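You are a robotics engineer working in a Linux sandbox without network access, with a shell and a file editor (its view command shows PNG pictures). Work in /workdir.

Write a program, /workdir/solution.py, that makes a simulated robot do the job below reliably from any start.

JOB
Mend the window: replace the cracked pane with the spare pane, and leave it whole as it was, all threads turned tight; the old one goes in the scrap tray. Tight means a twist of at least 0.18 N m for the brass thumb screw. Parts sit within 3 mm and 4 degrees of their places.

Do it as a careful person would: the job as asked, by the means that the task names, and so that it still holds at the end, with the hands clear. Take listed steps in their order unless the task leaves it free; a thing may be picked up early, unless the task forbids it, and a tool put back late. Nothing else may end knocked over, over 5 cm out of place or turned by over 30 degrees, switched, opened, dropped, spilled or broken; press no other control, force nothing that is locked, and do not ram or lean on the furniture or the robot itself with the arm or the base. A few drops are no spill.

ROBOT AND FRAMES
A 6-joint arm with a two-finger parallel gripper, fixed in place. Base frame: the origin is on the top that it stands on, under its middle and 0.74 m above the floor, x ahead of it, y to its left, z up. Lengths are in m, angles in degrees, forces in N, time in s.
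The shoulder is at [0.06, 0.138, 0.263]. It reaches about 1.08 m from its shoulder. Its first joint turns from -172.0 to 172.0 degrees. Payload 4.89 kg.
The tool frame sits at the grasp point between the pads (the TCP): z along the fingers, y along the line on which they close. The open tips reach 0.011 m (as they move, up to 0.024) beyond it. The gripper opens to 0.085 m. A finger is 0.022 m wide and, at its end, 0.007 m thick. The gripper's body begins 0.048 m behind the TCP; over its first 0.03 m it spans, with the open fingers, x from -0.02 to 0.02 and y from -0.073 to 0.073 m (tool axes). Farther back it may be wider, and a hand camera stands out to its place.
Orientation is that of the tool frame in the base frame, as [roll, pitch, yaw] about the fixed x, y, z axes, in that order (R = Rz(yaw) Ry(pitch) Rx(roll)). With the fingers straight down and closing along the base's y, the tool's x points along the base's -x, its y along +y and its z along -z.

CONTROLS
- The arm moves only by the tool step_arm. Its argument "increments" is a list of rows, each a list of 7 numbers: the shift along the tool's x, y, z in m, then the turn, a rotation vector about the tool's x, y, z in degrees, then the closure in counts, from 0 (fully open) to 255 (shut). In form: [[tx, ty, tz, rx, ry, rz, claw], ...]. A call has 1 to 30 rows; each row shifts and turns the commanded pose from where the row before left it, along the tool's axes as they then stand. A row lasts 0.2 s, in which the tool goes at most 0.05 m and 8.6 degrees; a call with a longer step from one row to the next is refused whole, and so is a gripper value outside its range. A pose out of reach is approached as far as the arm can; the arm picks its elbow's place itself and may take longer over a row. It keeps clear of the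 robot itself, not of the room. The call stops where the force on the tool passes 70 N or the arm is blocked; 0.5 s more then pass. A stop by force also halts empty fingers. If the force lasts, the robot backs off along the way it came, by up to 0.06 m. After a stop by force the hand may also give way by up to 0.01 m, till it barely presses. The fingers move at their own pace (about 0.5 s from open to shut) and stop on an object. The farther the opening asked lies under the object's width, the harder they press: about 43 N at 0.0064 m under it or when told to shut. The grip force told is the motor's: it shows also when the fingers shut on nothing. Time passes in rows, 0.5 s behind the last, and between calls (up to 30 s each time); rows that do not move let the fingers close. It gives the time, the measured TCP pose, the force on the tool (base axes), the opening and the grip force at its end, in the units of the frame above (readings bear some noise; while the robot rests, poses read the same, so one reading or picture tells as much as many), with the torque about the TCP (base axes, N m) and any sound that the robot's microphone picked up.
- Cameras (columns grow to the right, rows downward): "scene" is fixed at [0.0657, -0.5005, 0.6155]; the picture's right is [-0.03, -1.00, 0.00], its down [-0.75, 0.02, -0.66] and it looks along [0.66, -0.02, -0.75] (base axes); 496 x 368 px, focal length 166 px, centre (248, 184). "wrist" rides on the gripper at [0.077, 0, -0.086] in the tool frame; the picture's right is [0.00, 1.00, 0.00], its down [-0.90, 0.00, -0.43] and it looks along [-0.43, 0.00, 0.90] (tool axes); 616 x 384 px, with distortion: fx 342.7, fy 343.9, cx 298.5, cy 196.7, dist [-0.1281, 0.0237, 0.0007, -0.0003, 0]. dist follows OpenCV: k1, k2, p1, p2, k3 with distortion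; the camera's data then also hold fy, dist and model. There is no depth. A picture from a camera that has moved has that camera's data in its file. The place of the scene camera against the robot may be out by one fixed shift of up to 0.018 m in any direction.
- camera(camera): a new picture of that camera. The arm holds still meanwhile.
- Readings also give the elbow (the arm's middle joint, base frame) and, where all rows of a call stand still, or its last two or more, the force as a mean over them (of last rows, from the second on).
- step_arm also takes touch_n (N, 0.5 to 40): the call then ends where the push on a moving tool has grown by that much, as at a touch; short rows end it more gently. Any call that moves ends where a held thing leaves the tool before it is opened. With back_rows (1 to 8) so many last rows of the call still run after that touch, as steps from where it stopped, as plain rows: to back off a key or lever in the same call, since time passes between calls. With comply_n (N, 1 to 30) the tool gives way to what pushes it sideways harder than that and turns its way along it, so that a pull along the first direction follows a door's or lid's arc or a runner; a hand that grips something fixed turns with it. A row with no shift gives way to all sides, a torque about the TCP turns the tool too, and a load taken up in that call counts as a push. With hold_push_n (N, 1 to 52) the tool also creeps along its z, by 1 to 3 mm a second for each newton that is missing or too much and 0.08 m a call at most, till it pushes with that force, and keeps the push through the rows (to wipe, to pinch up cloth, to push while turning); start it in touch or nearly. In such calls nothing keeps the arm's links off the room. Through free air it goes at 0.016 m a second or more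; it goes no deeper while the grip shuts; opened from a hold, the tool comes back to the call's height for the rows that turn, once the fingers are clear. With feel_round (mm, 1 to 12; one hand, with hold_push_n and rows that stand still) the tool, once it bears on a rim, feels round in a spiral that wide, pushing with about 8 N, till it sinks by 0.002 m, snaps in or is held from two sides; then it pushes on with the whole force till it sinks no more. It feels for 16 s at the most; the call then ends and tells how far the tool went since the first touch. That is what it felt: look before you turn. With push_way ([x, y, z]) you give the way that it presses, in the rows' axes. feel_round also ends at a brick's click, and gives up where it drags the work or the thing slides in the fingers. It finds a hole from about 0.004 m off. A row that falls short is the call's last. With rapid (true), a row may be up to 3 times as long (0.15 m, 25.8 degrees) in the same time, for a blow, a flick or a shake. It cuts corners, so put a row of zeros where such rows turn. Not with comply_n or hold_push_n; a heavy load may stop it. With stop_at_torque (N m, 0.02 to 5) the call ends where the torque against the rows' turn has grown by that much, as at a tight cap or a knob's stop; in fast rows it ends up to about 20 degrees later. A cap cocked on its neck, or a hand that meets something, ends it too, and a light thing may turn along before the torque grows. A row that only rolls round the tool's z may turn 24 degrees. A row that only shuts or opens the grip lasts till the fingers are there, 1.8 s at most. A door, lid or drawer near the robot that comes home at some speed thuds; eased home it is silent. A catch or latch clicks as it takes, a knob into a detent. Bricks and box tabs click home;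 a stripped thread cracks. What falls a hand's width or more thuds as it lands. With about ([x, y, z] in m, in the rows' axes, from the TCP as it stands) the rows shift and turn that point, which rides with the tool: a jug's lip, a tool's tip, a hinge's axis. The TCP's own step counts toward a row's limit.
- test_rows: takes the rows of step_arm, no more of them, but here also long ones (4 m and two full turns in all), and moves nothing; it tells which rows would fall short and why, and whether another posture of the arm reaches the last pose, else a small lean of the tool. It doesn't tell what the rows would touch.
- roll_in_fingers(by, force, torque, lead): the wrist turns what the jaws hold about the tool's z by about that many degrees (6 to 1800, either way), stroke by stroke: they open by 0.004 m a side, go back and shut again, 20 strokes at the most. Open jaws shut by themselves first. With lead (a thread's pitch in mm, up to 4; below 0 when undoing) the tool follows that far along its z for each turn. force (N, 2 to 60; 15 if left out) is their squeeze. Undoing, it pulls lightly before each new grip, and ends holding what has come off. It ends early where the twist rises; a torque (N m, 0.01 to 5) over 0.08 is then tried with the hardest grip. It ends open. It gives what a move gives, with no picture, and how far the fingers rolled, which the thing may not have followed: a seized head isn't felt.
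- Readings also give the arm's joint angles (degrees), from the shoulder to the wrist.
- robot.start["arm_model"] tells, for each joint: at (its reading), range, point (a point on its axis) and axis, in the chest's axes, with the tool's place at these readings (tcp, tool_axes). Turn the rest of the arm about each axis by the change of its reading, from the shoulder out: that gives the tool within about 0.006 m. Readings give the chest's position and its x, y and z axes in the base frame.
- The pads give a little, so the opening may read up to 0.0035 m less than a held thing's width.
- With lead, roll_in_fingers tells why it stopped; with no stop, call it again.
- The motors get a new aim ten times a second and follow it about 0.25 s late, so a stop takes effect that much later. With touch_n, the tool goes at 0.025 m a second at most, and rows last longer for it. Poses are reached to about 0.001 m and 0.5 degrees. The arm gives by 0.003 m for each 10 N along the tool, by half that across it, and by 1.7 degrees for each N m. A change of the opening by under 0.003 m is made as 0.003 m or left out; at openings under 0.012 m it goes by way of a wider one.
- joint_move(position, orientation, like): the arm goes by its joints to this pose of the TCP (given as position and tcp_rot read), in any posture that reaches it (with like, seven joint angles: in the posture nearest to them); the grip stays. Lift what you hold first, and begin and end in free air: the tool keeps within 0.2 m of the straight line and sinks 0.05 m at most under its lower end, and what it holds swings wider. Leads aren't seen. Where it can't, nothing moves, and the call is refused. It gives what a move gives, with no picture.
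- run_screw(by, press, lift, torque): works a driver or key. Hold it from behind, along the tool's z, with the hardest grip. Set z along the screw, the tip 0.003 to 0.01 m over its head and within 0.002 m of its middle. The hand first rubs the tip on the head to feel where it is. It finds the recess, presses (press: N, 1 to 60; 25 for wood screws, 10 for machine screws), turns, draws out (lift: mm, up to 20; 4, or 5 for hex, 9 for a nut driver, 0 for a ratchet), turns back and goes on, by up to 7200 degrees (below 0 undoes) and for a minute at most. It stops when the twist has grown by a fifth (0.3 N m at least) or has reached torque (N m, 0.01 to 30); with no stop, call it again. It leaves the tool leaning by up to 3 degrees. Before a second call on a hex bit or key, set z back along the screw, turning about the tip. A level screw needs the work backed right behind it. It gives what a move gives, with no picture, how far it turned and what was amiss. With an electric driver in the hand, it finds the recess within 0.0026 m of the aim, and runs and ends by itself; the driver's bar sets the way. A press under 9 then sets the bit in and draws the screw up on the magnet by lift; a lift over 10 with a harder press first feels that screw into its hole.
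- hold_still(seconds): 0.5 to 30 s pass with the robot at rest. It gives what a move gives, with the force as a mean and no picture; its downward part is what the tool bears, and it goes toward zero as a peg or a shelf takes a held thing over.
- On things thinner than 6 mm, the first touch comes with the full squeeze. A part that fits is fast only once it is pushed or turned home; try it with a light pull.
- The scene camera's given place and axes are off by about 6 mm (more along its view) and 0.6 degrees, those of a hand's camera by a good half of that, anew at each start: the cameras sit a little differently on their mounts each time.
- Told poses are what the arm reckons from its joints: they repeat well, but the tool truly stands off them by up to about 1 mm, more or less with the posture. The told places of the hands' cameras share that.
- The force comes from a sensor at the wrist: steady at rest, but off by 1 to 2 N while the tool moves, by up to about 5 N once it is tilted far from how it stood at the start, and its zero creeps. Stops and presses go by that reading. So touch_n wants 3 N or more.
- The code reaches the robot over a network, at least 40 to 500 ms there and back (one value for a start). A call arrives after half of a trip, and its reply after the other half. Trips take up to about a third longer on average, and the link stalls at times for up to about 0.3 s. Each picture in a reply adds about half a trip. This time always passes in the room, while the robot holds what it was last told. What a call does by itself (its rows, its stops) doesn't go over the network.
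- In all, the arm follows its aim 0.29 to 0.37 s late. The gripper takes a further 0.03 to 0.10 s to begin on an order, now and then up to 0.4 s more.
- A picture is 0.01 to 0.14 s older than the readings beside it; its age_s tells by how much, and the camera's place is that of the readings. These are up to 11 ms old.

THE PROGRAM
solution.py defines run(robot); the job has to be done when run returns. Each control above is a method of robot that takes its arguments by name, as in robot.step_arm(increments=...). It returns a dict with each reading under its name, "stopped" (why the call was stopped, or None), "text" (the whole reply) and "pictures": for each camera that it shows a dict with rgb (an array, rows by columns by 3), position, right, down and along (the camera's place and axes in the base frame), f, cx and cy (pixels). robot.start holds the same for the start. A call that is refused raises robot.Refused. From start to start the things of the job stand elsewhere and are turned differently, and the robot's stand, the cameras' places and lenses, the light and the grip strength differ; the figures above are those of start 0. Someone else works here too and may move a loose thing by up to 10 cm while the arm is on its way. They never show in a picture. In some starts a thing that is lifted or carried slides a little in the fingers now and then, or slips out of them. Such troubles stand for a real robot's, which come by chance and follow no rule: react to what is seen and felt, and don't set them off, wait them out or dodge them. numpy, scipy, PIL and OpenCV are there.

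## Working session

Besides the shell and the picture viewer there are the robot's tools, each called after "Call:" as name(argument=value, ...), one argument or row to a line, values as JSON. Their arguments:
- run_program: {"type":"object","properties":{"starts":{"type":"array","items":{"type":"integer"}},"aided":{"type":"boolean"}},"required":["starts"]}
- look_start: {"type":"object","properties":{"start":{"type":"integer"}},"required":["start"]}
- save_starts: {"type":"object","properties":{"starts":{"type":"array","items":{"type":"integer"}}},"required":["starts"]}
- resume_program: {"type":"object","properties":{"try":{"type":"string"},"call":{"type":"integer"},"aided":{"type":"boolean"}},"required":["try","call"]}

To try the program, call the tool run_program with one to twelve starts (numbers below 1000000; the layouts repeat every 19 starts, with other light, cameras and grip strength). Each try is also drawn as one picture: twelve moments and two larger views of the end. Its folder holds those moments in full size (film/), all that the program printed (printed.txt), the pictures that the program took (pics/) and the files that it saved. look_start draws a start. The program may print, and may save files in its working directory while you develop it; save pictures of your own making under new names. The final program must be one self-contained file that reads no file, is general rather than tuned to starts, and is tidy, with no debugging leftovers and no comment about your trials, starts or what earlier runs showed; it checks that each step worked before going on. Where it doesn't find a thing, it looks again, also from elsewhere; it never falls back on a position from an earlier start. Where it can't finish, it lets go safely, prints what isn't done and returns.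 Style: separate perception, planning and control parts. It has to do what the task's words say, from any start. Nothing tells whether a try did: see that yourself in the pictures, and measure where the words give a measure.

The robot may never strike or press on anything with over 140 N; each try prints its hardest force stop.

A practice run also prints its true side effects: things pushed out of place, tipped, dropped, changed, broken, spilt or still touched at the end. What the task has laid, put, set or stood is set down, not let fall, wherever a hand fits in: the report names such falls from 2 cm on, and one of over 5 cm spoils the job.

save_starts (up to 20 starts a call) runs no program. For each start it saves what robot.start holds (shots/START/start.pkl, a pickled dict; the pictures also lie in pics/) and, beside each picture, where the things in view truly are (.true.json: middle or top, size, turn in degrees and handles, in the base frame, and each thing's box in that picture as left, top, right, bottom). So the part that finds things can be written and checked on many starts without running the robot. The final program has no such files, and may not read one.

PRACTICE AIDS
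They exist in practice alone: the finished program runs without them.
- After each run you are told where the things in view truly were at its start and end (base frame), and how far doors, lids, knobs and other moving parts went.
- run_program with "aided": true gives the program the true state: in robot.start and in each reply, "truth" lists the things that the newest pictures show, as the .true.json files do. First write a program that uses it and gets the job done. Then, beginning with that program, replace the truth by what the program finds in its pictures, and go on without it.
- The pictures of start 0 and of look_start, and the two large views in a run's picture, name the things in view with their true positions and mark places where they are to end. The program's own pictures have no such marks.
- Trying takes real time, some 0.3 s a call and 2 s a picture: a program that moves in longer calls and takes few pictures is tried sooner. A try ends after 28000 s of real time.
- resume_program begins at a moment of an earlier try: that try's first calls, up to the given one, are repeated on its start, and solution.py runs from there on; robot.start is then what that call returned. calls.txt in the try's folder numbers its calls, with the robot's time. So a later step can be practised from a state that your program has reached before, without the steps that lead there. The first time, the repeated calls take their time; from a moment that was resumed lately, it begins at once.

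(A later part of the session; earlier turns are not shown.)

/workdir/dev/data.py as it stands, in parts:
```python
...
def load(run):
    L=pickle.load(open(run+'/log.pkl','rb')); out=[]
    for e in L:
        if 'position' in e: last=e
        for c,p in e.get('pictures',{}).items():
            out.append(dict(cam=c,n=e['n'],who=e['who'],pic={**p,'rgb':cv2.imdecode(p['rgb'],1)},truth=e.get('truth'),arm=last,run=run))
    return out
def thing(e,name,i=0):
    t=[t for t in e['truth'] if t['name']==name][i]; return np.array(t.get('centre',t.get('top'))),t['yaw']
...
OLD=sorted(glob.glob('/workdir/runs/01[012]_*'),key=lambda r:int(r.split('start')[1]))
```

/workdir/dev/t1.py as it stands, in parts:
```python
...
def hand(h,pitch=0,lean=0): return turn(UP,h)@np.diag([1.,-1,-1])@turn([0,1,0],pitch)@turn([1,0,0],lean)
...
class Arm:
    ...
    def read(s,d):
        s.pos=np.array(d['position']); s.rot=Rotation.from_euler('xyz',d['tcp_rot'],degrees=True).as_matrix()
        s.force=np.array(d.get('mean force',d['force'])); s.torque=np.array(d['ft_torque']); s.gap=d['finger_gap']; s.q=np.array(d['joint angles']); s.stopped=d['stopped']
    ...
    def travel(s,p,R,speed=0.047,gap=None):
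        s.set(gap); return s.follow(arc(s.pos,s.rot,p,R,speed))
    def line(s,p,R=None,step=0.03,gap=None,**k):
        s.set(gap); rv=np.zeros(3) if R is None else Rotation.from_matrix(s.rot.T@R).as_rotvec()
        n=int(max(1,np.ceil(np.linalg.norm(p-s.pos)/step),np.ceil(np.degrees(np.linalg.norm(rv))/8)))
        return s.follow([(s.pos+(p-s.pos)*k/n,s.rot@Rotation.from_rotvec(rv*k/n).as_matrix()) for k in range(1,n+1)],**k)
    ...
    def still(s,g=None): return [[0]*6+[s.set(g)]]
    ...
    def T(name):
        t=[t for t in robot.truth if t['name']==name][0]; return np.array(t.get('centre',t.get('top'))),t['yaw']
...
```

View /workdir/pics/s.png

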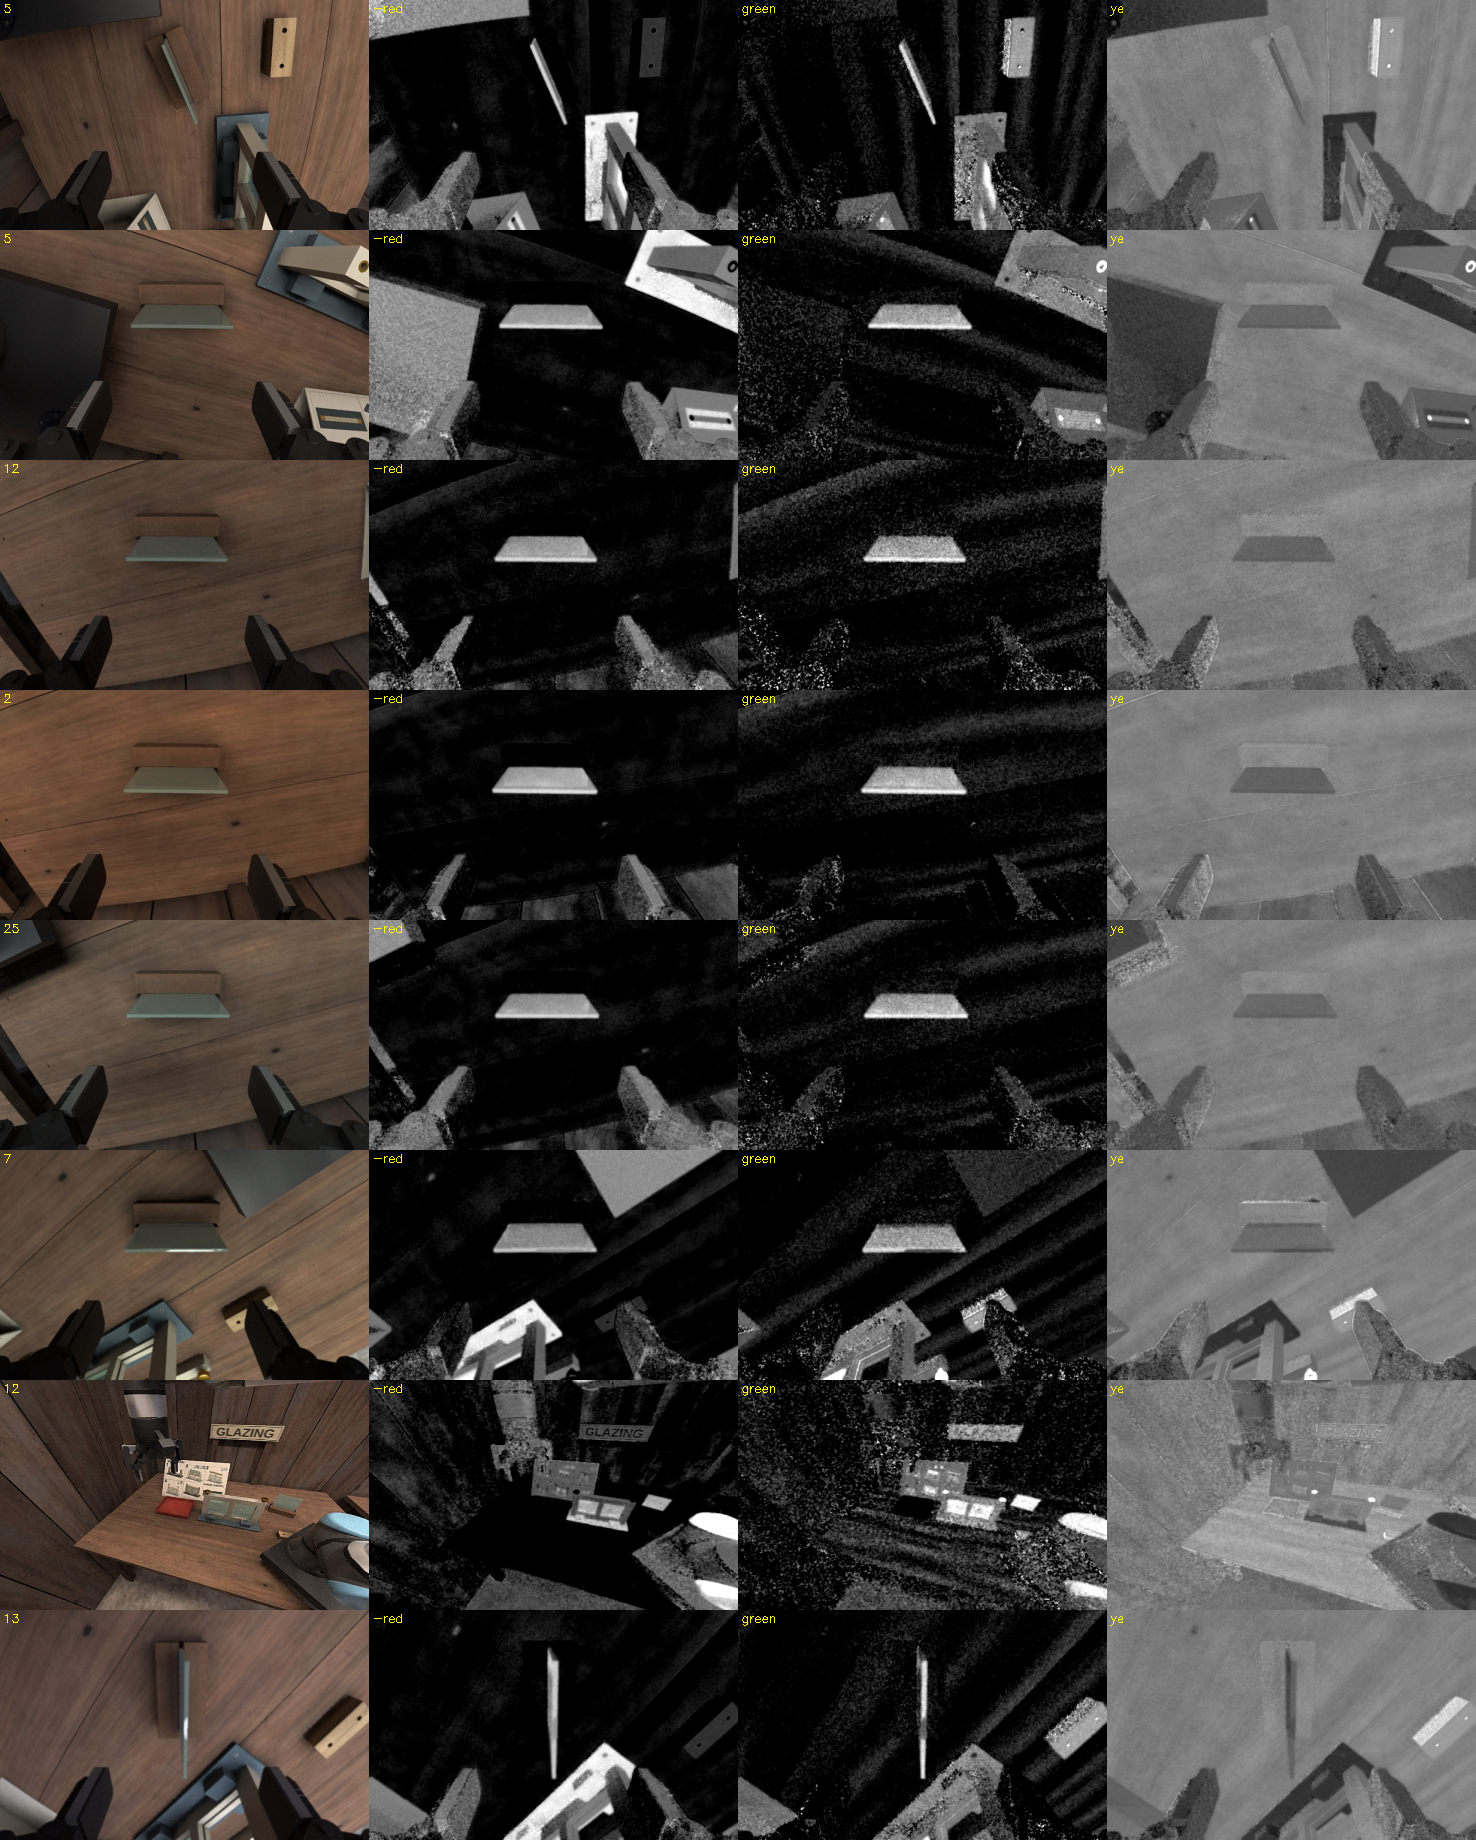

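```bash
cd /workdir; cat > dev/p.py <<'E'
import itertools
from collections import namedtuple
import cv2
import numpy as np
from scipy.optimize import least_squares
from scipy.spatial import ConvexHull
from scipy.spatial.transform import Rotation
UP=np.array([0,0,1.])
def wrap(a,period=360): return (a+period/2)%period-period/2
def level(h): return np.array([np.cos(np.radians(h)),np.sin(np.radians(h)),0])
def bearing(v): return np.degrees(np.arctan2(v[1],v[0]))
def turn(axis,a): return Rotation.from_rotvec(np.radians(a)*np.asarray(axis,float)).as_matrix()
def at(p,z): return np.array([p[0],p[1],z])
class Place(namedtuple('Place','centre yaw')):
    def point(self,u,v,z): return self.centre+turn(UP,self.yaw)@[u,v,z]
    def put(self,body): return self.centre+body@turn(UP,self.yaw).T
def box(l,w,z0,z1): return np.array(list(itertools.product((-l/2,l/2),(-w/2,w/2),(z0,z1))))
def drum(r,z0,z1): return np.array([at(level(a)*r,z) for a in range(0,360,10) for z in (z0,z1)])
HEAD=drum(0.014,-0.0045,0.0045)
SPARE=box(0.11,0.004,0.04,0.1405)
TRAY=box(0.2,0.17,0,0.035)
class View:
    def __init__(self,picture,mount=np.zeros(6),wood=None):
        rgb=np.asarray(picture['rgb'],np.float32)
        lens=np.array([[picture['f'],0,picture['cx']],[0,picture.get('fy',picture['f']),picture['cy']],[0,0,1.]])
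        self.lens=lens+[[0,0,50],[0,0,30],[0,0,0]]
        maps=cv2.initUndistortRectifyMap(lens,np.array(picture.get('dist',np.zeros(5)),float),None,self.lens,(rgb.shape[1]+100,rgb.shape[0]+60),cv2.CV_32F)
        self.rgb=cv2.remap(rgb,*maps,cv2.INTER_LINEAR)
        r,g,b=cv2.split(np.log(cv2.GaussianBlur(self.rgb,(0,0),0.6)+6))
        brown=(g>3.7)&(r-g>0.1)&(r-g<0.5)
        self.wood=wood or (np.median((r-g)[brown]),np.median((g-b)[brown]))
        self.red,self.yellow,self.light=r-g-self.wood[0],g-b-self.wood[1],g
        self.told=np.array(picture['position']),np.column_stack([picture[k] for k in ('right','down','along')])
        self.remount(mount)
    def remount(self,mount):
        place,axes=self.told
        self.eye,self.axes=place+axes@mount[:3],axes@Rotation.from_rotvec(mount[3:]).as_matrix()
        return self
    def project(self,points):
        ahead=(points-self.eye)@self.axes@self.lens.T
        return ahead[...,:2]/np.maximum(ahead[...,2:],1e-3)
    def ground(self,pixel,height):
        ray=self.axes@np.linalg.solve(self.lens,[*pixel,1.])
        return self.eye+ray*(height-self.eye[2])/min(ray[2],-1e-3)
    def sample(self,image,points):
        from scipy.ndimage import map_coordinates
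        return map_coordinates(image,np.moveaxis(self.project(points),-1,0)[::-1],output=float,order=1)
    def stray(self,body,outline):
        sides=ConvexHull(self.project(body),qhull_options='QJ').equations
        return (outline@sides[:,:2].T+sides[:,2]).max(1)
    def overlap(self,body,outline):
        hull=cv2.convexHull(self.project(body).astype(np.float32)); blob=cv2.convexHull(outline)
        common=min(cv2.intersectConvexConvex(hull,blob)[0],cv2.contourArea(outline))
        return common/(cv2.contourArea(hull)+cv2.contourArea(blob)-common)
def outlines(cue,least):
    fine=cv2.resize(cue,None,fx=3,fy=3)>0
    found=cv2.findContours(fine.astype(np.uint8),cv2.RETR_EXTERNAL,cv2.CHAIN_APPROX_NONE)[0]
    return [(c[::1+len(c)//200,0].astype(np.float32)-1)/3 for c in found if cv2.contourArea(c)>9*least]
def middle(outline):
    m=cv2.moments(cv2.convexHull(outline)); return np.array([m['m10'],m['m01']])/m['m00']
def brass(view,t=0.3): return np.minimum(view.yellow-t,view.light-3.0)
def glass(view): return np.minimum(-view.red-0.13,cv2.dilate(cv2.GaussianBlur(np.minimum(np.minimum(view.yellow-view.red-0.11,view.yellow+0.21),view.light-3.5),(0,0),1.2),np.ones((9,9))))
def red(view): return np.minimum(view.red-0.3,view.red-view.yellow-0.2)
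def fit(view,body,outline,guess):
    def misfit(x): return view.stray(Place(at(x,0),x[2]).put(body),outline)
    f=least_squares(misfit,[*guess.centre[:2],guess.yaw],loss='soft_l1',x_scale=[0.001,0.001,1],max_nfev=25)
    return Place(at(f.x,0),f.x[2])
def find_body(view,cue,body,least):
    out=[]
    for o in outlines(cue,least):
        c=at(view.ground(middle(o),body[:,2].mean()),0)
        if np.linalg.norm(c)>1.2: continue
        g=max((Place(c,y) for y in range(0,180,10)),key=lambda p:view.overlap(p.put(body),o))
        if view.overlap(g.put(body),o)<0.25: continue
        p=fit(view,body,o,g); out.append((view.overlap(p.put(body),o),p))
    return sorted(out,key=lambda t:-t[0])
def find_heads(view,height,t=0.3):
    out=[]
    for o in outlines(brass(view,t),6):
        c=view.ground(middle(o),height)
        if np.linalg.norm(c)>1.3: continue
        s=view.overlap(c+HEAD,cv2.convexHull(o))
        if s>0.2: out.append((c,o,s))
    return out
E
cat > /tmp/a.py <<'E'
import sys; sys.path.insert(0,'dev')
from data import *; from p import *
np.set_printoptions(precision=1,suppress=True,linewidth=200)
for r in OLD:
    E=load(r); C,y=thing(E[2],'sash head rail'); T=[at(C,.2075)+s*0.129*level(y) for s in (1,-1)]
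    v=View(E[0]['pic']); H=find_heads(v,0.2075,0.22)
    print(r[-7:],[(int(1000*min(np.linalg.norm(c-t) for t in T)),round(s,2)) for c,o,s in H],end=' ')
    print('sp',[(round(s,2),int(1000*np.linalg.norm(p.centre-at(thing(E[4],'spare pane')[0],0)))) for s,p in find_body(v,glass(v),SPARE,30)][:3],end=' ')
    print('tr',[(round(s,2),int(1000*np.linalg.norm(p.centre-at(thing(E[2],'tray')[0],0)))) for s,p in find_body(v,red(v),TRAY,30)])
E
time python3 /tmp/a.py
```

```text
_start1 [(7, 0.78), (6, 0.86)] sp [(0.92, 6), (0.67, 734), (0.62, 744)] tr [(0.93, 12)]
_start2 [(207, 0.38), (14, 0.59), (11, 0.92)] sp [(0.91, 7), (0.42, 356)] tr [(0.94, 18)]
_start3 [(12, 0.85), (63, 0.44), (11, 0.88)] sp [(0.79, 9), (0.7, 759), (0.7, 394)] tr [(0.96, 13)]
_start4 [(13, 0.86), (19, 0.93), (68, 0.46)] sp [(0.73, 269), (0.61, 168), (0.61, 11)] tr [(0.93, 9)]
_start5 [(4, 0.89), (44, 0.44), (8, 0.89), (557, 0.28)] sp [(0.89, 10), (0.69, 233), (0.47, 962)] tr [(0.87, 4)]
_start6 [(118, 0.28), (10, 0.85), (14, 0.84)] sp [(0.79, 287), (0.64, 400), (0.62, 18)] tr [(0.96, 12)]
_start7 [(9, 0.81), (19, 0.47), (7, 0.53), (68, 0.38)] sp [(0.57, 760), (0.46, 456), (0.45, 847)] tr [(0.97, 8)]
_start8 [(16, 0.91), (16, 0.68)] sp [(0.76, 13), (0.67, 329), (0.53, 197)] tr [(0.94, 22)]
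_start9 [(5, 0.88), (49, 0.44), (5, 0.87)] sp [(0.75, 242), (0.52, 352), (0.4, 6)] tr [(0.97, 3)]
start10 [(11, 0.53), (13, 0.74)] sp [(0.61, 160), (0.27, 385)] tr [(0.97, 15)]
start11 [(11, 0.89), (34, 0.24)] sp [(0.9, 9), (0.66, 248), (0.59, 369)] tr [(0.93, 11)]
start12 [(218, 0.63), (18, 0.88), (15, 0.92)] sp [(0.96, 25), (0.44, 474), (0.44, 307)] tr [(0.96, 18)]
start13 [(19, 0.86), (50, 0.31), (19, 0.86), (546, 0.35)] sp [(0.93, 20), (0.77, 308), (0.69, 215)] tr [(0.96, 19)]
start14 [(14, 0.83), (53, 0.55), (12, 0.74)] sp [(0.65, 12), (0.48, 714), (0.41, 813)] tr [(0.95, 17)]
start15 [(57, 0.42), (9, 0.9), (4, 0.92)] sp [(0.91, 2), (0.78, 341), (0.75, 224)] tr [(0.94, 13)]
start16 [(79, 0.23), (11, 0.88), (4, 0.91)] sp [(0.5, 12), (0.28, 406)] tr [(0.91, 4)]
start17 [(11, 0.89), (10, 0.9), (31, 0.2)] sp [(0.94, 11), (0.53, 495), (0.47, 889)] tr [(0.3, 17)]
start18 [(3, 0.88), (3, 0.86), (57, 0.42)] sp [(0.92, 5), (0.74, 215), (0.6, 353)] tr [(0.94, 5)]
start19 [(13, 0.86), (14, 0.85)] sp [(0.62, 727), (0.3, 693), (0.26, 236)] tr [(0.98, 15)]
start20 [(5, 0.92), (9, 0.92)] sp [(0.96, 7), (0.75, 765)] tr [(0.92, 13)]
start21 [(29, 0.88), (28, 0.9)] sp [(0.92, 34), (0.51, 881), (0.47, 719)] tr [(0.9, 21)]
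start25 [(110, 0.28), (5, 0.94), (4, 0.94)] sp [(0.77, 298), (0.75, 409), (0.48, 17)] tr [(0.92, 9)]
start26 [(18, 0.85), (20, 0.81), (641, 0.31)] sp [(0.83, 24), (0.59, 767), (0.53, 573)] tr [(0.98, 20)]
start28 [(8, 0.89), (5, 0.78)] sp [(0.6, 515), (0.58, 284), (0.37, 1444)] tr [(0.51, 21)]
start29 [(9, 0.85), (32, 0.33)] sp [(0.6, 545), (0.58, 23), (0.57, 770)] tr [(0.96, 12)]
start31 [(165, 0.59), (15, 0.83), (18, 0.76), (980, 0.34)] sp [(0.95, 19), (0.77, 680), (0.51, 976)] tr [(0.94, 10)]
real	0m8.478s
user	0m8.251s
sys	0m0.368s
```

```bash
cd /workdir; cat > /tmp/a.py <<'E'
import sys; sys.path.insert(0,'dev')
from data import *; from p import *
np.set_printoptions(precision=1,suppress=True,linewidth=220)
def touch(r):
    L=pickle.load(open(r+'/log.pkl','rb')); out=[]
    for a,b in zip(L,L[1:]):
        if a['who']=='grip' and a['finger_gap']<0.03 and abs(a['position'][2]-0.221)<0.003: out.append((np.array(a['position'])+b['position'])/2)
    return out
M={}
for r in OLD:
    E=load(r); C,y=thing(E[2],'sash head rail'); T=[at(C,.2075)+s*0.129*level(y) for s in (1,-1)]
    obs=[]
    for i in (2,5,6,7,8,9,10,11):
        v=View(E[i]['pic'])
        for c,o,s in find_heads(v,0.2075,0.33):
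            k=int(np.argmin([np.linalg.norm(c-t) for t in T]))
            if np.linalg.norm(c-T[k])<0.015 and s>0.7: obs.append((v,k,o))
    def f(x):
        body=drum(x[10],x[11],0.2115)
        return np.concatenate([v.remount(x[:6]).stray(at(x[6+2*k:],0)+body,o[::3]) for v,k,o in obs]+[x[:3]/0.003,x[3:6]/0.006])
    s=least_squares(f,[0]*6+[*T[0][:2],*T[1][:2],0.014,0.203],loss='cauchy',x_scale=0.001)
    x=s.x; t=touch(r); M[r]=x[:6]
    print(r[-7:],len(obs),x[:3]*1e3,np.degrees(x[3:6]),'vs truth',(x[6:10]-[*T[0][:2],*T[1][:2]])*1e3,'vs touch',(x[6:10]-[*t[0][:2],*t[1][:2]])*1e3,x[10:]*1e3,'d %.1f %.1f'%(1e3*np.linalg.norm(x[6:8]-x[8:10]),1e3*np.linalg.norm(t[0]-t[1])),'res %.2f'%np.median(abs(s.fun)))
pickle.dump(M,open('/tmp/M.pkl','wb'))
E
time python3 /tmp/a.py
```

```text
_start1 10 [-4.   0.8 10. ] [-0.3 -0.3 -0.2] vs truth [ 0.   0.2  0.2 -0.2] vs touch [ 0.1  0.1  0.1 -0.1] [ 14.1 202.7] d 258.4 258.2 res 0.34
_start2 8 [ 0.2 -6.   4.3] [-0.1  0.3 -0.2] vs truth [-0.6  0.2 -0.6 -0.3] vs touch [ 0.1 -0.1  0.3 -0.3] [ 14.  202.3] d 257.7 257.7 res 0.30
_start3 10 [ 1.7 -1.3  4.1] [-0.3 -0.3  0. ] vs truth [-0.6  0.  -0.7 -0.1] vs touch [-0.3 -0.2 -0.6 -0.3] [ 13.9 202.5] d 258.2 258.1 res 0.41
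_start4 10 [ 1.5 -0.8 -4.4] [-0.3 -0.2 -0.3] vs truth [0.6 0.3 0.7 0.2] vs touch [0.2 0.4 0.3 0.1] [ 14.  202.6] d 258.1 257.9 res 0.37
_start5 10 [-2.2  1.3  1. ] [ 0.2  0.  -0.3] vs truth [-0.1 -0.4  0.4 -0.5] vs touch [-0.  -0.   0.1  0. ] [ 14.1 202.2] d 258.1 258.2 res 0.31
_start6 8 [ 2.  -1.6  8.7] [-0.2  0.5  0.1] vs truth [-0.4  0.1 -0.2  0.1] vs touch [-0.2  0.   0.1  0.1] [ 13.9 202.5] d 258.0 258.0 res 0.31
_start7 10 [1.7 1.3 1.9] [0.1 0.4 0. ] vs truth [-0.2  0.2 -0.1 -0.3] vs touch [-0.2  0.3 -0.1 -0.2] [ 14.  202.8] d 258.5 258.1 res 0.38
_start8 10 [-1.2  2.9 -3.9] [-0.1 -0.1 -0.2] vs truth [-0.2  1.4 -0.4  1. ] vs touch [ 0.3  0.4 -0.1 -0.1] [ 14.  202.4] d 258.4 257.9 res 0.35
_start9 10 [ 4.5  1.  -2. ] [-0.5  0.1 -0.1] vs truth [-1.3 -0.7 -1.3 -0.8] vs touch [-0.5  0.2 -0.5  0. ] [ 13.9 202.6] d 258.1 258.0 res 0.43
start10 10 [-0.8 -1.7 -1.7] [-0.  -0.1  0.3] vs truth [-0.6  0.1 -0.3 -0.2] vs touch [-0.3  0.2 -0.2 -0.1] [ 14.1 202.6] d 258.3 257.9 res 0.36
start11 10 [ 1.4  1.6 -5.7] [-0.2 -0.4 -0.1] vs truth [-0.5 -0.1 -0.3 -0.3] vs touch [-0.3  0.1 -0.4 -0.1] [ 14.1 202.6] d 258.2 258.1 res 0.38
start12 8 [ 1.4 -3.  -4.7] [-0.  -0.3  0.1] vs truth [0.4 0.5 0.5 0.7] vs touch [0.1 0.1 0.2 0.2] [ 14.  202.6] d 258.3 258.1 res 0.34
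start13 10 [-3.6 -2.5  6.9] [-0.4 -0.1  0. ] vs truth [-0.   0.4 -0.2  0.2] vs touch [-0.1  0.5 -0.3  0.4] [ 13.9 202.7] d 258.2 258.1 res 0.41
start14 10 [ 1.3 -2.6 -0.1] [-0.1 -0.1  0.1] vs truth [0.2 0.7 0.3 0.6] vs touch [-0.   0.2  0.   0.3] [ 14.  202.5] d 258.1 258.3 res 0.34
start15 10 [ 0.7 -2.4 -1.5] [ 0.1 -0.4  0.5] vs truth [-0.3  0.1 -0.3 -0.1] vs touch [ 0.   0.2  0.1 -0. ] [ 14.  202.4] d 258.2 258.0 res 0.38
start16 10 [1.8 1.6 0.7] [-0.5  0.3  0.1] vs truth [-0.3  1.  -0.1  0.9] vs touch [-0.2  0.6  0.   0.7] [ 14.1 202.3] d 258.1 258.2 res 0.33
start17 10 [ 4.2  2.9 -7.4] [-0.5  0.3  0.1] vs truth [0.1 0.6 0.1 0.2] vs touch [ 0.1  0.3 -0.  -0. ] [ 14.  203.1] d 258.4 258.1 res 0.37
start18 10 [ 3.3 -4.  -0.2] [ 0.3  0.3 -0.1] vs truth [-0.   0.1 -0.  -0.1] vs touch [-0.2 -0.2 -0.3 -0.1] [ 14.1 202.5] d 258.3 258.3 res 0.35
start19 10 [1.9 2.5 2.1] [-0.1 -0.   0.2] vs truth [ 0.  -0.4  0.2 -0.7] vs touch [-0.1 -0.2 -0.  -0.7] [ 14.1 202.3] d 258.3 257.9 res 0.30
start20 10 [ 1.2  1.4 -2.8] [ 0.2  0.1 -0. ] vs truth [-0.2 -0.  -0.5 -0.3] vs touch [-0.   0.1 -0.4 -0.3] [ 14.  202.8] d 258.3 258.0 res 0.38
start21 8 [ 1.8 -3.1 -1.5] [-0.1 -0.1  0.1] vs truth [-0.5  0.3 -0.3  0.3] vs touch [-0.2 -0.1  0.2  0.1] [ 14.  202.5] d 258.2 257.7 res 0.28
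start25 8 [0.4 4.2 1.2] [ 0.1  0.2 -0.3] vs truth [ 0.4 -0.1  0.6  0.2] vs touch [ 0.1 -0.1  0.3  0.2] [ 14.  203.1] d 258.4 258.1 res 0.38
start26 10 [ 0.4  0.7 -1.1] [-0.1  0.1  0.2] vs truth [ 0.2 -0.8  0.4 -0.7] vs touch [ 0.3 -0.1  0.1 -0.3] [ 14.  202.3] d 257.9 257.7 res 0.31
start28 10 [ 0.8  0.8 -4.1] [-0.3  0.2  0.2] vs truth [0.4 0.7 0.4 0.5] vs touch [-0.2 -0.  -0.5 -0. ] [ 14.  202.4] d 258.2 258.2 res 0.34
start29 10 [0.4 2.5 1.6] [0.1 0.  0.3] vs truth [-0.   0.3  0.   0. ] vs touch [-0.1  0.2 -0.2  0. ] [ 14.1 202.6] d 258.3 258.1 res 0.37
start31 8 [-2.2  1.3 -1. ] [-0.6  0.1 -0.2] vs truth [-0.3  0.3 -0.1  0.4] vs touch [-0.4 -0.3  0.  -0.1] [ 14.  202.8] d 258.3 257.8 res 0.41
real	0m14.923s
user	0m15.283s
sys	0m0.467s
```

```bash
cd /workdir; cat > /tmp/a.py <<'E'
import sys; sys.path.insert(0,'dev')
from data import *; from p import *
np.set_printoptions(precision=1,suppress=True,linewidth=220)
M=pickle.load(open('/tmp/M.pkl','rb'))
def err(p,c,y): d=turn(UP,y).T@(p.centre-at(c,0))*1e3; return np.array([d[0],d[1],wrap(p.yaw-y,180)])
for r in OLD:
    E=load(r); w=View(E[2]['pic']).wood; V=lambda i:View(E[i]['pic'],M[r],w); print(r[-7:],end=' ')
    for i in (4,22):
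        if i<len(E) and len(E)>25:
            v=V(i); f=find_body(v,glass(v),SPARE,100); print('sp',[round(s,2) for s,p in f[:2]],f and err(f[0][1],*thing(E[i],'spare pane')),end=' ')
    for i in (10,):
        v=V(i); f=find_body(v,red(v),TRAY,500); print('tr',[round(s,2) for s,p in f[:1]],f and err(f[0][1],*thing(E[i],'tray')),end=' ')
    if len(E)==40:
        for i in (32,33):
            v=V(i); H=[]
            for c,o,s in find_heads(v,0.051,0.33):
                if s>0.7: H.append(least_squares(lambda x:v.stray(at(x,0.051)+HEAD,o),c[:2],loss='cauchy',x_scale=0.001).x)
            if len(H)==2: print('rail',err(Place(at((H[0]+H[1])/2,0),bearing(H[0]-H[1])),*thing(E[i],'sash head rail')),'%.1f'%(1e3*np.linalg.norm(H[0]-H[1])),end=' ')
            else: print('rail',len(H),end=' ')
    print()
E
time python3 /tmp/a.py
```

```text
_start1 sp [0.55, 0.49] [-176.4  -88.7    2.1] sp [0.93, 0.53] [-0.2 -0.6  0.3] tr [0.98] [-1.1 -0.3  0.2] rail [1.  0.4 0.1] 258.7 rail [0.7 0.9 0.2] 258.2 
_start2 sp [0.93] [ 0.3 -0.8 -0.2] sp [0.94] [ 0.1 -1.1 -0.2] tr [0.56] [ 1.7  3.3 -0. ] rail [ 0.8  0.1 -0. ] 257.4 rail [ 1.1  0.2 -0. ] 256.8 
_start3 sp [0.69, 0.52] [-3.4  0.2 -0. ] sp [0.93, 0.17] [0.4 0.4 0.7] tr [0.98] [-2.   2.4  0.2] 
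_start4 sp [0.66, 0.62] [-247.3 -159.3   13.1] sp [0.92, 0.77] [-0.  -1.2 -0.2] tr [0.98] [-1.3 -0.6  0.1] rail [ 0.7 -1.   0.5] 258.8 rail [ 0.4 -0.4  0.6] 257.9 
_start5 sp [0.78, 0.65] [-0.2 -0.4 -0.4] sp [0.93, 0.57] [-0.  -1.  -0.1] tr [0.98] [-1.1 -0.9  0.2] rail [-0.2 -0.7 -0.3] 258.3 rail [ 0.1 -1.1 -0.2] 257.5 
_start6 sp [0.51, 0.41] [-0.7 -1.2 -0.8] sp [0.92] [-0.5 -1.4  0.2] tr [0.93] [-0.1  0.1 -0.9] rail [-0.   0.1 -0. ] 257.5 rail [0.1 0.1 0.1] 256.8 
_start7 sp [0.75, 0.57] [ -86.5 -259.7   44.1] sp [0.93, 0.52] [-0.5 -0.9  0.5] tr [0.99] [-3.4 -0.9  0. ] rail [-0.1  0.4  0.5] 258.6 rail [-0.7  0.1  0.6] 258.5 
_start8 sp [0.52, 0.45] [-220.7    4.    -5. ] sp [0.93, 0.59] [ 1.1 -1.2  0.1] tr [0.97] [3.  0.  0.1] rail [ 1.  -0.4 -0.5] 258.2 rail [ 2.2  0.2 -0.5] 256.1 
_start9 sp [0.78, 0.75] [-0.1  0.8 -0.1] sp [0.94, 0.66] [ 0.2  0.5 -0.2] tr [0.99] [-3.1  2.3  0.1] rail [ 0.6  0.6 -0. ] 258.5 rail [-0.8  1.1  0. ] 259.4 
start10 sp [0.8, 0.61] [-0.1  0.3  0.6] sp [0.94, 0.54] [ 0.9 -0.3  0.7] tr [0.98] [-0.6  0.6  0.2] rail [-0.6 -0.4  0.1] 258.1 rail [-0.4 -0.3  0.2] 257.1 
start11 sp [0.77, 0.64] [-0.1  0.1 -0.1] sp [0.94, 0.42] [ 1.2 -0.6  0.6] tr [0.98] [-0.6  0.3  0.2] rail [-0.1  0.1  0.1] 257.8 rail [ 0.1 -0.3  0.1] 257.4 
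start12 sp [0.93, 0.12] [-0.2 -0.7 -0.3] sp [0.94] [ 0.2 -0.9 -0.2] tr [0.54] [ 56.1  58.7 -41.9] rail [ 0.  -0.1 -0. ] 257.9 rail [ 0.6  0.4 -0.1] 257.6 
start13 sp [0.84, 0.81] [ 1.   0.7 -0.4] sp [0.95, 0.68] [0.9 0.3 0.2] tr [0.98] [-1.3  0.9  0.1] rail [-0.1 -0.5  0.2] 258.1 rail [-0.2  0.3  0.3] 258.0 
start14 sp [0.78, 0.53] [ -71.  -246.7   38.9] sp [0.94, 0.5] [ 0.6 -1.  -0.2] tr [0.98] [ 0.2 -0.5  0.1] rail [ 0.7 -0.3 -0.3] 258.7 rail [ 1.1 -0.2 -0.2] 257.3 
start15 sp [0.67, 0.53] [-241.8   13.7  -12.5] sp [0.94, 0.39] [ 0.2 -1.  -0.4] tr [0.98] [-1.3  0.3  0.1] rail [-0.3 -0.7 -0.1] 258.5 rail [-0.3 -0.2  0.1] 257.9 
start16 sp [0.73, 0.54] [-201.6 -163.9   20.3] sp [0.96, 0.63] [ 0.5 -0.9 -0.2] tr [0.97] [0.9 0.2 0.1] rail [ 0.6  0.4 -0.1] 258.0 rail [ 0.7  0.9 -0. ] 257.0 
start17 tr [0.98] [-0.6 -0.2  0. ] 
start18 sp [0.83, 0.66] [-1.2  0.1  0.3] sp [0.94, 0.52] [ 0.4 -0.9  0.3] tr [0.98] [-1.7  0.1  0. ] rail [-1.4 -0.4 -0.1] 258.5 rail [-1.5 -0.5 -0. ] 258.3 
start19 tr [0.98] [-2.2 -0.5  0.1] 
start20 sp [0.53, 0.52] [-2.9 -0.3  1.7] sp [0.93, 0.53] [-0.6 -0.5  0.2] tr [0.98] [-1.1  0.3 -0. ] rail [-0.9  0.5  0.2] 258.6 rail [-0.4  0.7  0.3] 258.0 
start21 tr [0.56] [1.6 1.9 0.6] 
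start25 sp [0.87, 0.42] [ 0.1 -0.3 -0.1] sp [0.95] [-0.1 -0.7  0.1] tr [0.94] [-0.6  0.8 -0.8] rail [-0.1  0.2  0. ] 258.0 rail [0.3 1.  0. ] 258.1 
start26 sp [0.8, 0.5] [ -89.1 -262.7   42.1] sp [0.93, 0.49] [-0.1 -1.7  0.5] tr [0.98] [-1.  -1.1  0.1] 
start28 sp [0.81, 0.8] [-206.3 -159.    -2.6] sp [0.94, 0.54] [ 0.1 -1.1 -0.2] tr [0.98] [-0.6 -0.7  0. ] rail [ 1.3 -0.1 -0.1] 258.2 rail [ 1.6 -0.3 -0.1] 257.6 
start29 sp [0.83, 0.63] [ 0.8 -0.7  0.6] sp [0.95, 0.53] [ 0.5 -1.3  0.7] tr [0.98] [ 0.1 -1.1  0.1] rail [ 1.3  0.5 -0.1] 258.6 rail [ 2.3  0.5 -0. ] 256.7 
start31 sp [0.89] [ 0.3 -0.9 -0.2] sp [0.94] [ 0.3 -0.9 -0.3] tr [0.5] [ 64.8  63.8 -41.6] rail [ 1.2 -0.4  0.2] 258.3 rail [ 1.3 -0.7  0.2] 258.6 
real	0m9.382s
user	0m9.703s
sys	0m0.332s
```

```bash
cd /workdir; cat > /tmp/a.py <<'E'
import sys; sys.path.insert(0,'dev')
from data import *; from p import *
from scipy.ndimage import gaussian_filter as gf
np.set_printoptions(precision=1,suppress=True,linewidth=220)
M=pickle.load(open('/tmp/M.pkl','rb')); tiles=[]
for r in OLD:
    E=load(r); w=View(E[2]['pic']).wood; v=View(E[3]['pic'],M[r],w); C,y=thing(E[2],'sash head rail'); P=Place(at(C,0),y); row=[]; sc=[]
    for s in (1,-1):
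        U,Z=np.meshgrid(np.arange(-0.04,0.0401,0.001),np.arange(0.145,0.0649,-0.001))
        pts=P.put(np.dstack([U+s*0.06,0*U,Z])); L=v.sample(v.light,pts)
        dark=cv2.morphologyEx(gf(L,0.7),cv2.MORPH_BLACKHAT,np.ones((1,7)))
        dark=np.minimum(dark,cv2.morphologyEx(gf(L,0.7),cv2.MORPH_BLACKHAT,np.ones((9,1))))
        sc.append(np.sort(dark.ravel())[-400:].mean()*1e3)
        row.append(np.vstack([np.clip((L-np.median(L))*300+128,0,255),np.clip(dark*2500,0,255)]))
    print(r[-7:],np.array(sc),end='; '); tiles.append(np.pad(np.hstack(row),3,constant_values=255))
tiles+=[tiles[0]*0]
cv2.imwrite('pics/s.png',np.vstack([np.hstack(tiles[i:i+9]) for i in (0,9,18)]))
E
time python3 /tmp/a.py
```

```text
_start1 [74.8  5.9]; _start2 [97.4  7. ]; _start3 [61.4 18.8]; _start4 [79.6 19. ]; _start5 [89.6 16.1]; _start6 [74.6  7.2]; _start7 [68.6 15.6]; _start8 [92.4 23.6]; _start9 [55.9 18.3]; start10 [67.  11.2]; start11 [81.3 23.4]; start12 [70.  17.2]; start13 [58.6 15.4]; start14 [67.9 18.7]; start15 [68.2 10.6]; start16 [89.3 12.8]; start17 [67.7 15.4]; start18 [84.1 11.6]; start19 [92.4 13.3]; start20 [56.4  5.9]; start21 [85.9  8. ]; start25 [78.4 15. ]; start26 [95.3 11.8]; start28 [81.6 24.4]; start29 [81.6 21.3]; start31 [73.5  6.1]; [ WARN:0@5.860] global loadsave.cpp:1063 imwrite_ Unsupported depth image for selected encoder is fallbacked to CV_8U.

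real	0m6.260s
user	0m6.202s
sys	0m0.251s
```

View /workdir/pics/s.png

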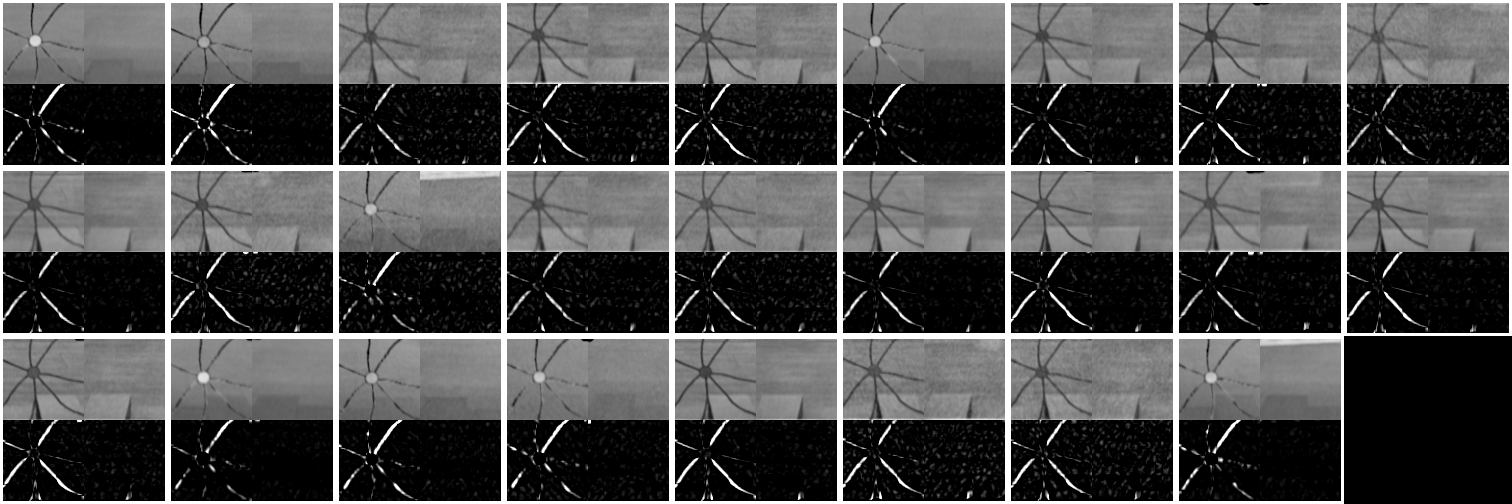

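```bash
cd /workdir; cat > /tmp/a.py <<'E'
import sys; sys.path.insert(0,'dev')
from data import *; from p import *
from scipy.ndimage import gaussian_filter as gf
np.set_printoptions(precision=1,suppress=True,linewidth=220)
M=pickle.load(open('/tmp/M.pkl','rb')); tiles=[]
def pose(e): return np.array(e['arm']['position']),Rotation.from_euler('xyz',e['arm']['tcp_rot'],degrees=True).as_matrix()
for r in OLD:
    E=load(r); w=View(E[2]['pic']).wood
    if len(E)<30: continue
    print(r[-7:],end=' ')
    for i in (27,):
        v=View(E[i]['pic'],M[r],w); p,R=pose(E[i])
        xs,ys=np.arange(0.035,0.07,0.0002),np.arange(-0.01,0.0101,0.0002)
        X,Y=np.meshgrid(xs,ys,indexing='ij'); pts=p+np.dstack([X,Y,0*X+0.121])@R.T
        g=-v.sample(v.red,pts); tiles.append(np.clip(g*700,0,255))
        prof=gf(g,(1,6)).max(1); k=np.nonzero(prof>0.1)[0].max(); band=np.clip(g[k-25:k-8].mean(0)-0.08,0,None)
        c=R.T@(thing(E[i],'spare pane')[0]-p)
        print('foot',np.array([xs[k]-0.055,band@ys/band.sum()])*1e3,'true',c*1e3,'lvl %.2f'%prof[k-15],end=' ')
    for i in (12,13,35,36):
        if i>=len(E): continue
        v=View(E[i]['pic'],M[r],w); p,R=pose(E[i])
        xs,ys=np.arange(0.03,0.07,0.002),np.arange(-0.02,0.0201,0.0001)
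        X,Y=np.meshgrid(xs,ys,indexing='ij'); pts=p+np.dstack([X,Y,0*X-0.002])@R.T
        d=gf(v.sample(v.rgb[...,2],pts),(0,3),order=(0,1)); wd=np.median(ys[d.argmin(1)]-ys[d.argmax(1)])
        depth=(p-v.eye)@R[:,2]-0.002
        print('| %.1f (%.0f)'%(1e3*depth*(0.028/wd-1),1e3*(R.T@(thing(E[i],'sash head rail')[0]-p))[2]-13),end=' ')
    print()
cv2.imwrite('pics/s.png',np.vstack([np.hstack(tiles[i:i+11]) for i in (0,11)]).astype(np.uint8))
E
time python3 /tmp/a.py
```

```text
_start1 foot [ 0.6 -0. ] true [-0.5 -0.4 57.4] lvl 0.21 | 0.5 (0) | 0.8 (0) | 0.3 (-0) | 0.0 (-0) 
_start2 foot [ 0.4 -0.9] true [ 0.5 -0.7 56.6] lvl 0.20 | 1.4 (1) | 1.7 (1) | 1.1 (-1) | 0.8 (-0) 
_start3 foot [ 3.  -0.7] true [ 1.1  0.7 57.5] lvl 0.25 | 0.6 (0) | 0.3 (-0) 
_start4 foot [ 1.8 -0.5] true [ 0.6 -0.5 57.2] lvl 0.23 | 0.6 (1) | 0.3 (0) | 0.3 (-0) | 0.3 (0) 
_start5 foot [ 4.8 -0.8] true [-0.7  0.1 57.2] lvl 0.09 | 0.6 (-0) | 0.0 (0) | 0.6 (-0) | 0.6 (0) 
_start6 foot [-0.  -0.3] true [ 0.4 -0.5 56.4] lvl 0.20 | 0.5 (-0) | 0.3 (-1) | 0.8 (0) | 0.5 (0) 
_start7 foot [ 0.4 -0.3] true [-0.2  0.  55.8] lvl 0.25 | 0.6 (1) | 0.0 (-0) | 0.0 (-0) | -0.3 (0) 
_start8 foot [3.8 0.2] true [-0.1  0.4 56.5] lvl 0.27 | -0.3 (-1) | -0.3 (-1) | 0.6 (-0) | 0.3 (-0) 
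_start9 foot [6.4 0. ] true [-0.3  1.1 56.7] lvl 0.03 | 0.9 (0) | 0.6 (0) | 1.3 (0) | 0.9 (0) 
start10 foot [ 5.  -0.6] true [ 0.8 -0.2 57.2] lvl 0.09 | 0.0 (-0) | -0.3 (-1) | 0.6 (-1) | 0.3 (-0) 
start11 foot [ 0.8 -0.6] true [-0.4  0.2 57. ] lvl 0.19 | 0.3 (-0) | 0.6 (0) | 1.3 (1) | 0.7 (0) 
start12 foot [3.  0.4] true [ 0.6 -0.4 57. ] lvl 0.34 | -11.9 (0) | -8.7 (-0) | 0.6 (-1) | -7.7 (-0) 
start13 foot [ 1.6 -0.8] true [-0.1 -0.4 56.7] lvl 0.20 | 0.3 (0) | 0.3 (0) | 0.8 (0) | 0.8 (1) 
start14 foot [ 0.6 -0.5] true [-0.2 -0.2 56.5] lvl 0.22 | 0.3 (-0) | 0.3 (-0) | 0.9 (0) | 0.6 (0) 
start15 foot [ 1.4 -0. ] true [ 0.5  0.1 56.9] lvl 0.21 | 0.3 (0) | 0.6 (0) | 0.3 (0) | 0.3 (0) 
start16 foot [ 1.  -0.9] true [-0.4 -0.  56.7] lvl 0.20 | 1.2 (0) | 0.6 (0) | 0.9 (0) | 0.9 (-0) 
start18 foot [ 1.8 -0.5] true [ 1.1  0.2 56.9] lvl 0.25 | 0.3 (-0) | -0.3 (-0) | 1.5 (0) | 0.9 (0) 
start20 foot [ 1.6 -0.2] true [-0.2  0.3 55.9] lvl 0.26 | 0.3 (0) | 0.0 (0) | 0.3 (0) | 0.3 (-0) 
start25 foot [ 1.6 -0.6] true [ 0.4 -0.3 57.1] lvl 0.19 | 0.6 (0) | 0.6 (0) | 0.6 (0) | 0.6 (0) 
start26 foot [1.4 0.2] true [ 0.8  0.3 57.4] lvl 0.20 | 0.6 (-0) | 0.9 (-0) 
start28 foot [ 3.4 -0.6] true [-0.2 -0.5 57.2] lvl 0.14 | 0.6 (1) | 1.0 (1) | -0.6 (-1) | -0.3 (-1) 
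start29 foot [ 5.  -0.5] true [ 1.1  0.3 57.3] lvl 0.16 | 0.0 (-0) | 0.0 (-1) | 0.9 (0) | 0.9 (-0) 
start31 foot [1.  0.1] true [-0.1  0.1 56.7] lvl 0.32 | -5.4 (1) | -0.6 (1) | 0.0 (-1) | 0.0 (-1) 
real	0m6.953s
user	0m7.206s
sys	0m0.266s
```

View /workdir/pics/s.png

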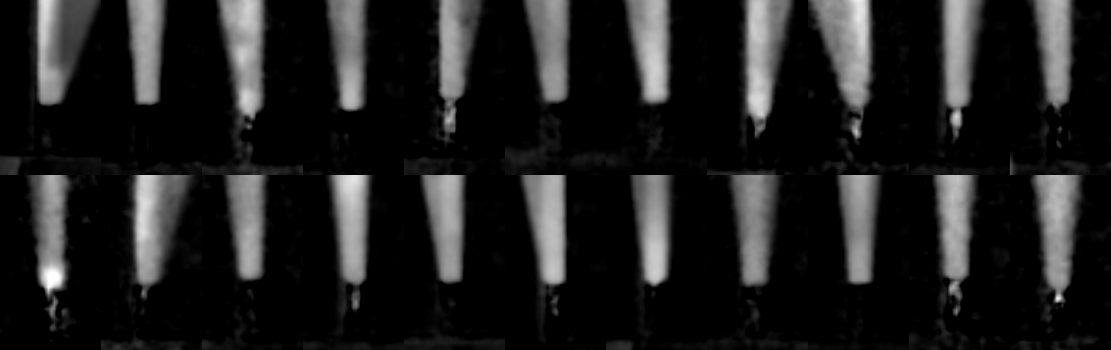

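```bash
cd /workdir; python3 - <<'E'
import pickle,numpy as np
for s in range(19):
    d=pickle.load(open(f'shots/{s}/start.pkl','rb')); print(s,np.round(d['position'],2),d['chest position'],np.round(d['joint angles'])[[0,5,6]],end=' | ')
E
python3 - <<'E'
src=open('/workdir/dev/t1.py').read().split('def run(robot):')[0]
src+='''
def run(robot):
    a=Arm(robot); np.set_printoptions(precision=1,suppress=True)
    def show(t): print(t,a.pos*1e3,a.force,a.torque*100,a.stopped)
    P=np.array([0.43,-0.5,0]); R=hand(90)
    a.travel(at(P,0.37),R,gap=0); a.line(at(P,0.04)); show('hover')
    a.line(at(P,0.015),step=0.001,touch_n=3); show('t1mm')
    a.run(a.still()*2); show('still')
    for k in range(3):
        a.line(a.pos+UP*0.004); show('up')
        a.line(at(a.pos,0.015),step=0.0006,touch_n=3); show('t.6')
    a.run([[0,0,0.003,0,0,0,255]]); show('press3')
    for k in range(3): a.run(a.still()*2); show('still')
    for k in range(3): a.run([[0.0001,0,0,0,0,0,255]]*2); show('tiny')
    a.run([[0,0,0.001,0,0,0,255]]); show('press1')
    a.run([[0,0,0.001,0,0,0,255]]); show('press1')
    a.line(a.pos+UP*0.03); show('up')
    a.line(at(P,0.0),step=0.005,touch_n=8); show('fast')
    a.line(a.pos+UP*0.03); show('up')
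    a.line(at(P,0.0),step=0.004,touch_n=8,comply_n=3); show('comply')
    a.line(a.pos+UP*0.03); show('up')
'''
open('/workdir/solution.py','w').write(src)
E
```

```text
0 [0.62 0.14 0.37] [-0.0003, -0.0, 0.263] [ 0. 90.  0.] | 1 [ 0.6  -0.02  0.37] [0.0002, -0.0001, 0.2628] [-17.  90. -17.] | 2 [0.51 0.28 0.46] [0.0001, 0.0, 0.2631] [18. 90. 18.] | 3 [ 0.2  -0.53  0.42] [0.0001, -0.0003, 0.2628] [-89.  90. -89.] | 4 [-0.02 -0.56  0.39] [0.0, 0.0, 0.2629] [-112.   90. -112.] | 5 [0.62 0.06 0.37] [-0.002, 0.0003, 0.2629] [-8. 90. -8.] | 6 [-0.01  0.56  0.45] [-0.0, -0.0001, 0.2629] [83. 90. 83.] | 7 [ 0.21 -0.5   0.43] [0.0, 0.0003, 0.2631] [-88.  90. -88.] | 8 [ 0.12 -0.42  0.44] [-0.0001, 0.0003, 0.2629] [-101.   90. -101.] | 9 [ 0.28 -0.56  0.38] [-0.0017, 0.0003, 0.2628] [-81.  90. -81.] | 10 [0.61 0.03 0.37] [-0.0015, -0.0001, 0.2631] [-11.  90. -11.] | 11 [ 0.28 -0.52  0.41] [-0.0019, 0.0003, 0.263] [-80.  90. -80.] | 12 [0.4  0.4  0.44] [-0.0002, -0.0002, 0.263] [35. 90. 35.] | 13 [ 0.52 -0.19  0.47] [0.0, 0.0001, 0.2629] [-38.  90. -38.] | 14 [ 0.33 -0.42  0.44] [-0.0, 0.0003, 0.2631] [-73.  90. -73.] | 15 [ 0.53 -0.25  0.4 ] [-0.0002, 0.0, 0.2631] [-42.  90. -42.] | 16 [-0.03 -0.6   0.38] [0.0, 0.0005, 0.2631] [-111.   90. -111.] | 17 [-0.   -0.56  0.43] [-0.0001, 0.0004, 0.263] [-110.   90. -110.] | 18 [ 0.01 -0.57  0.41] [0.0001, 0.0003, 0.2631] [-109.   90. -109.] | 
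```

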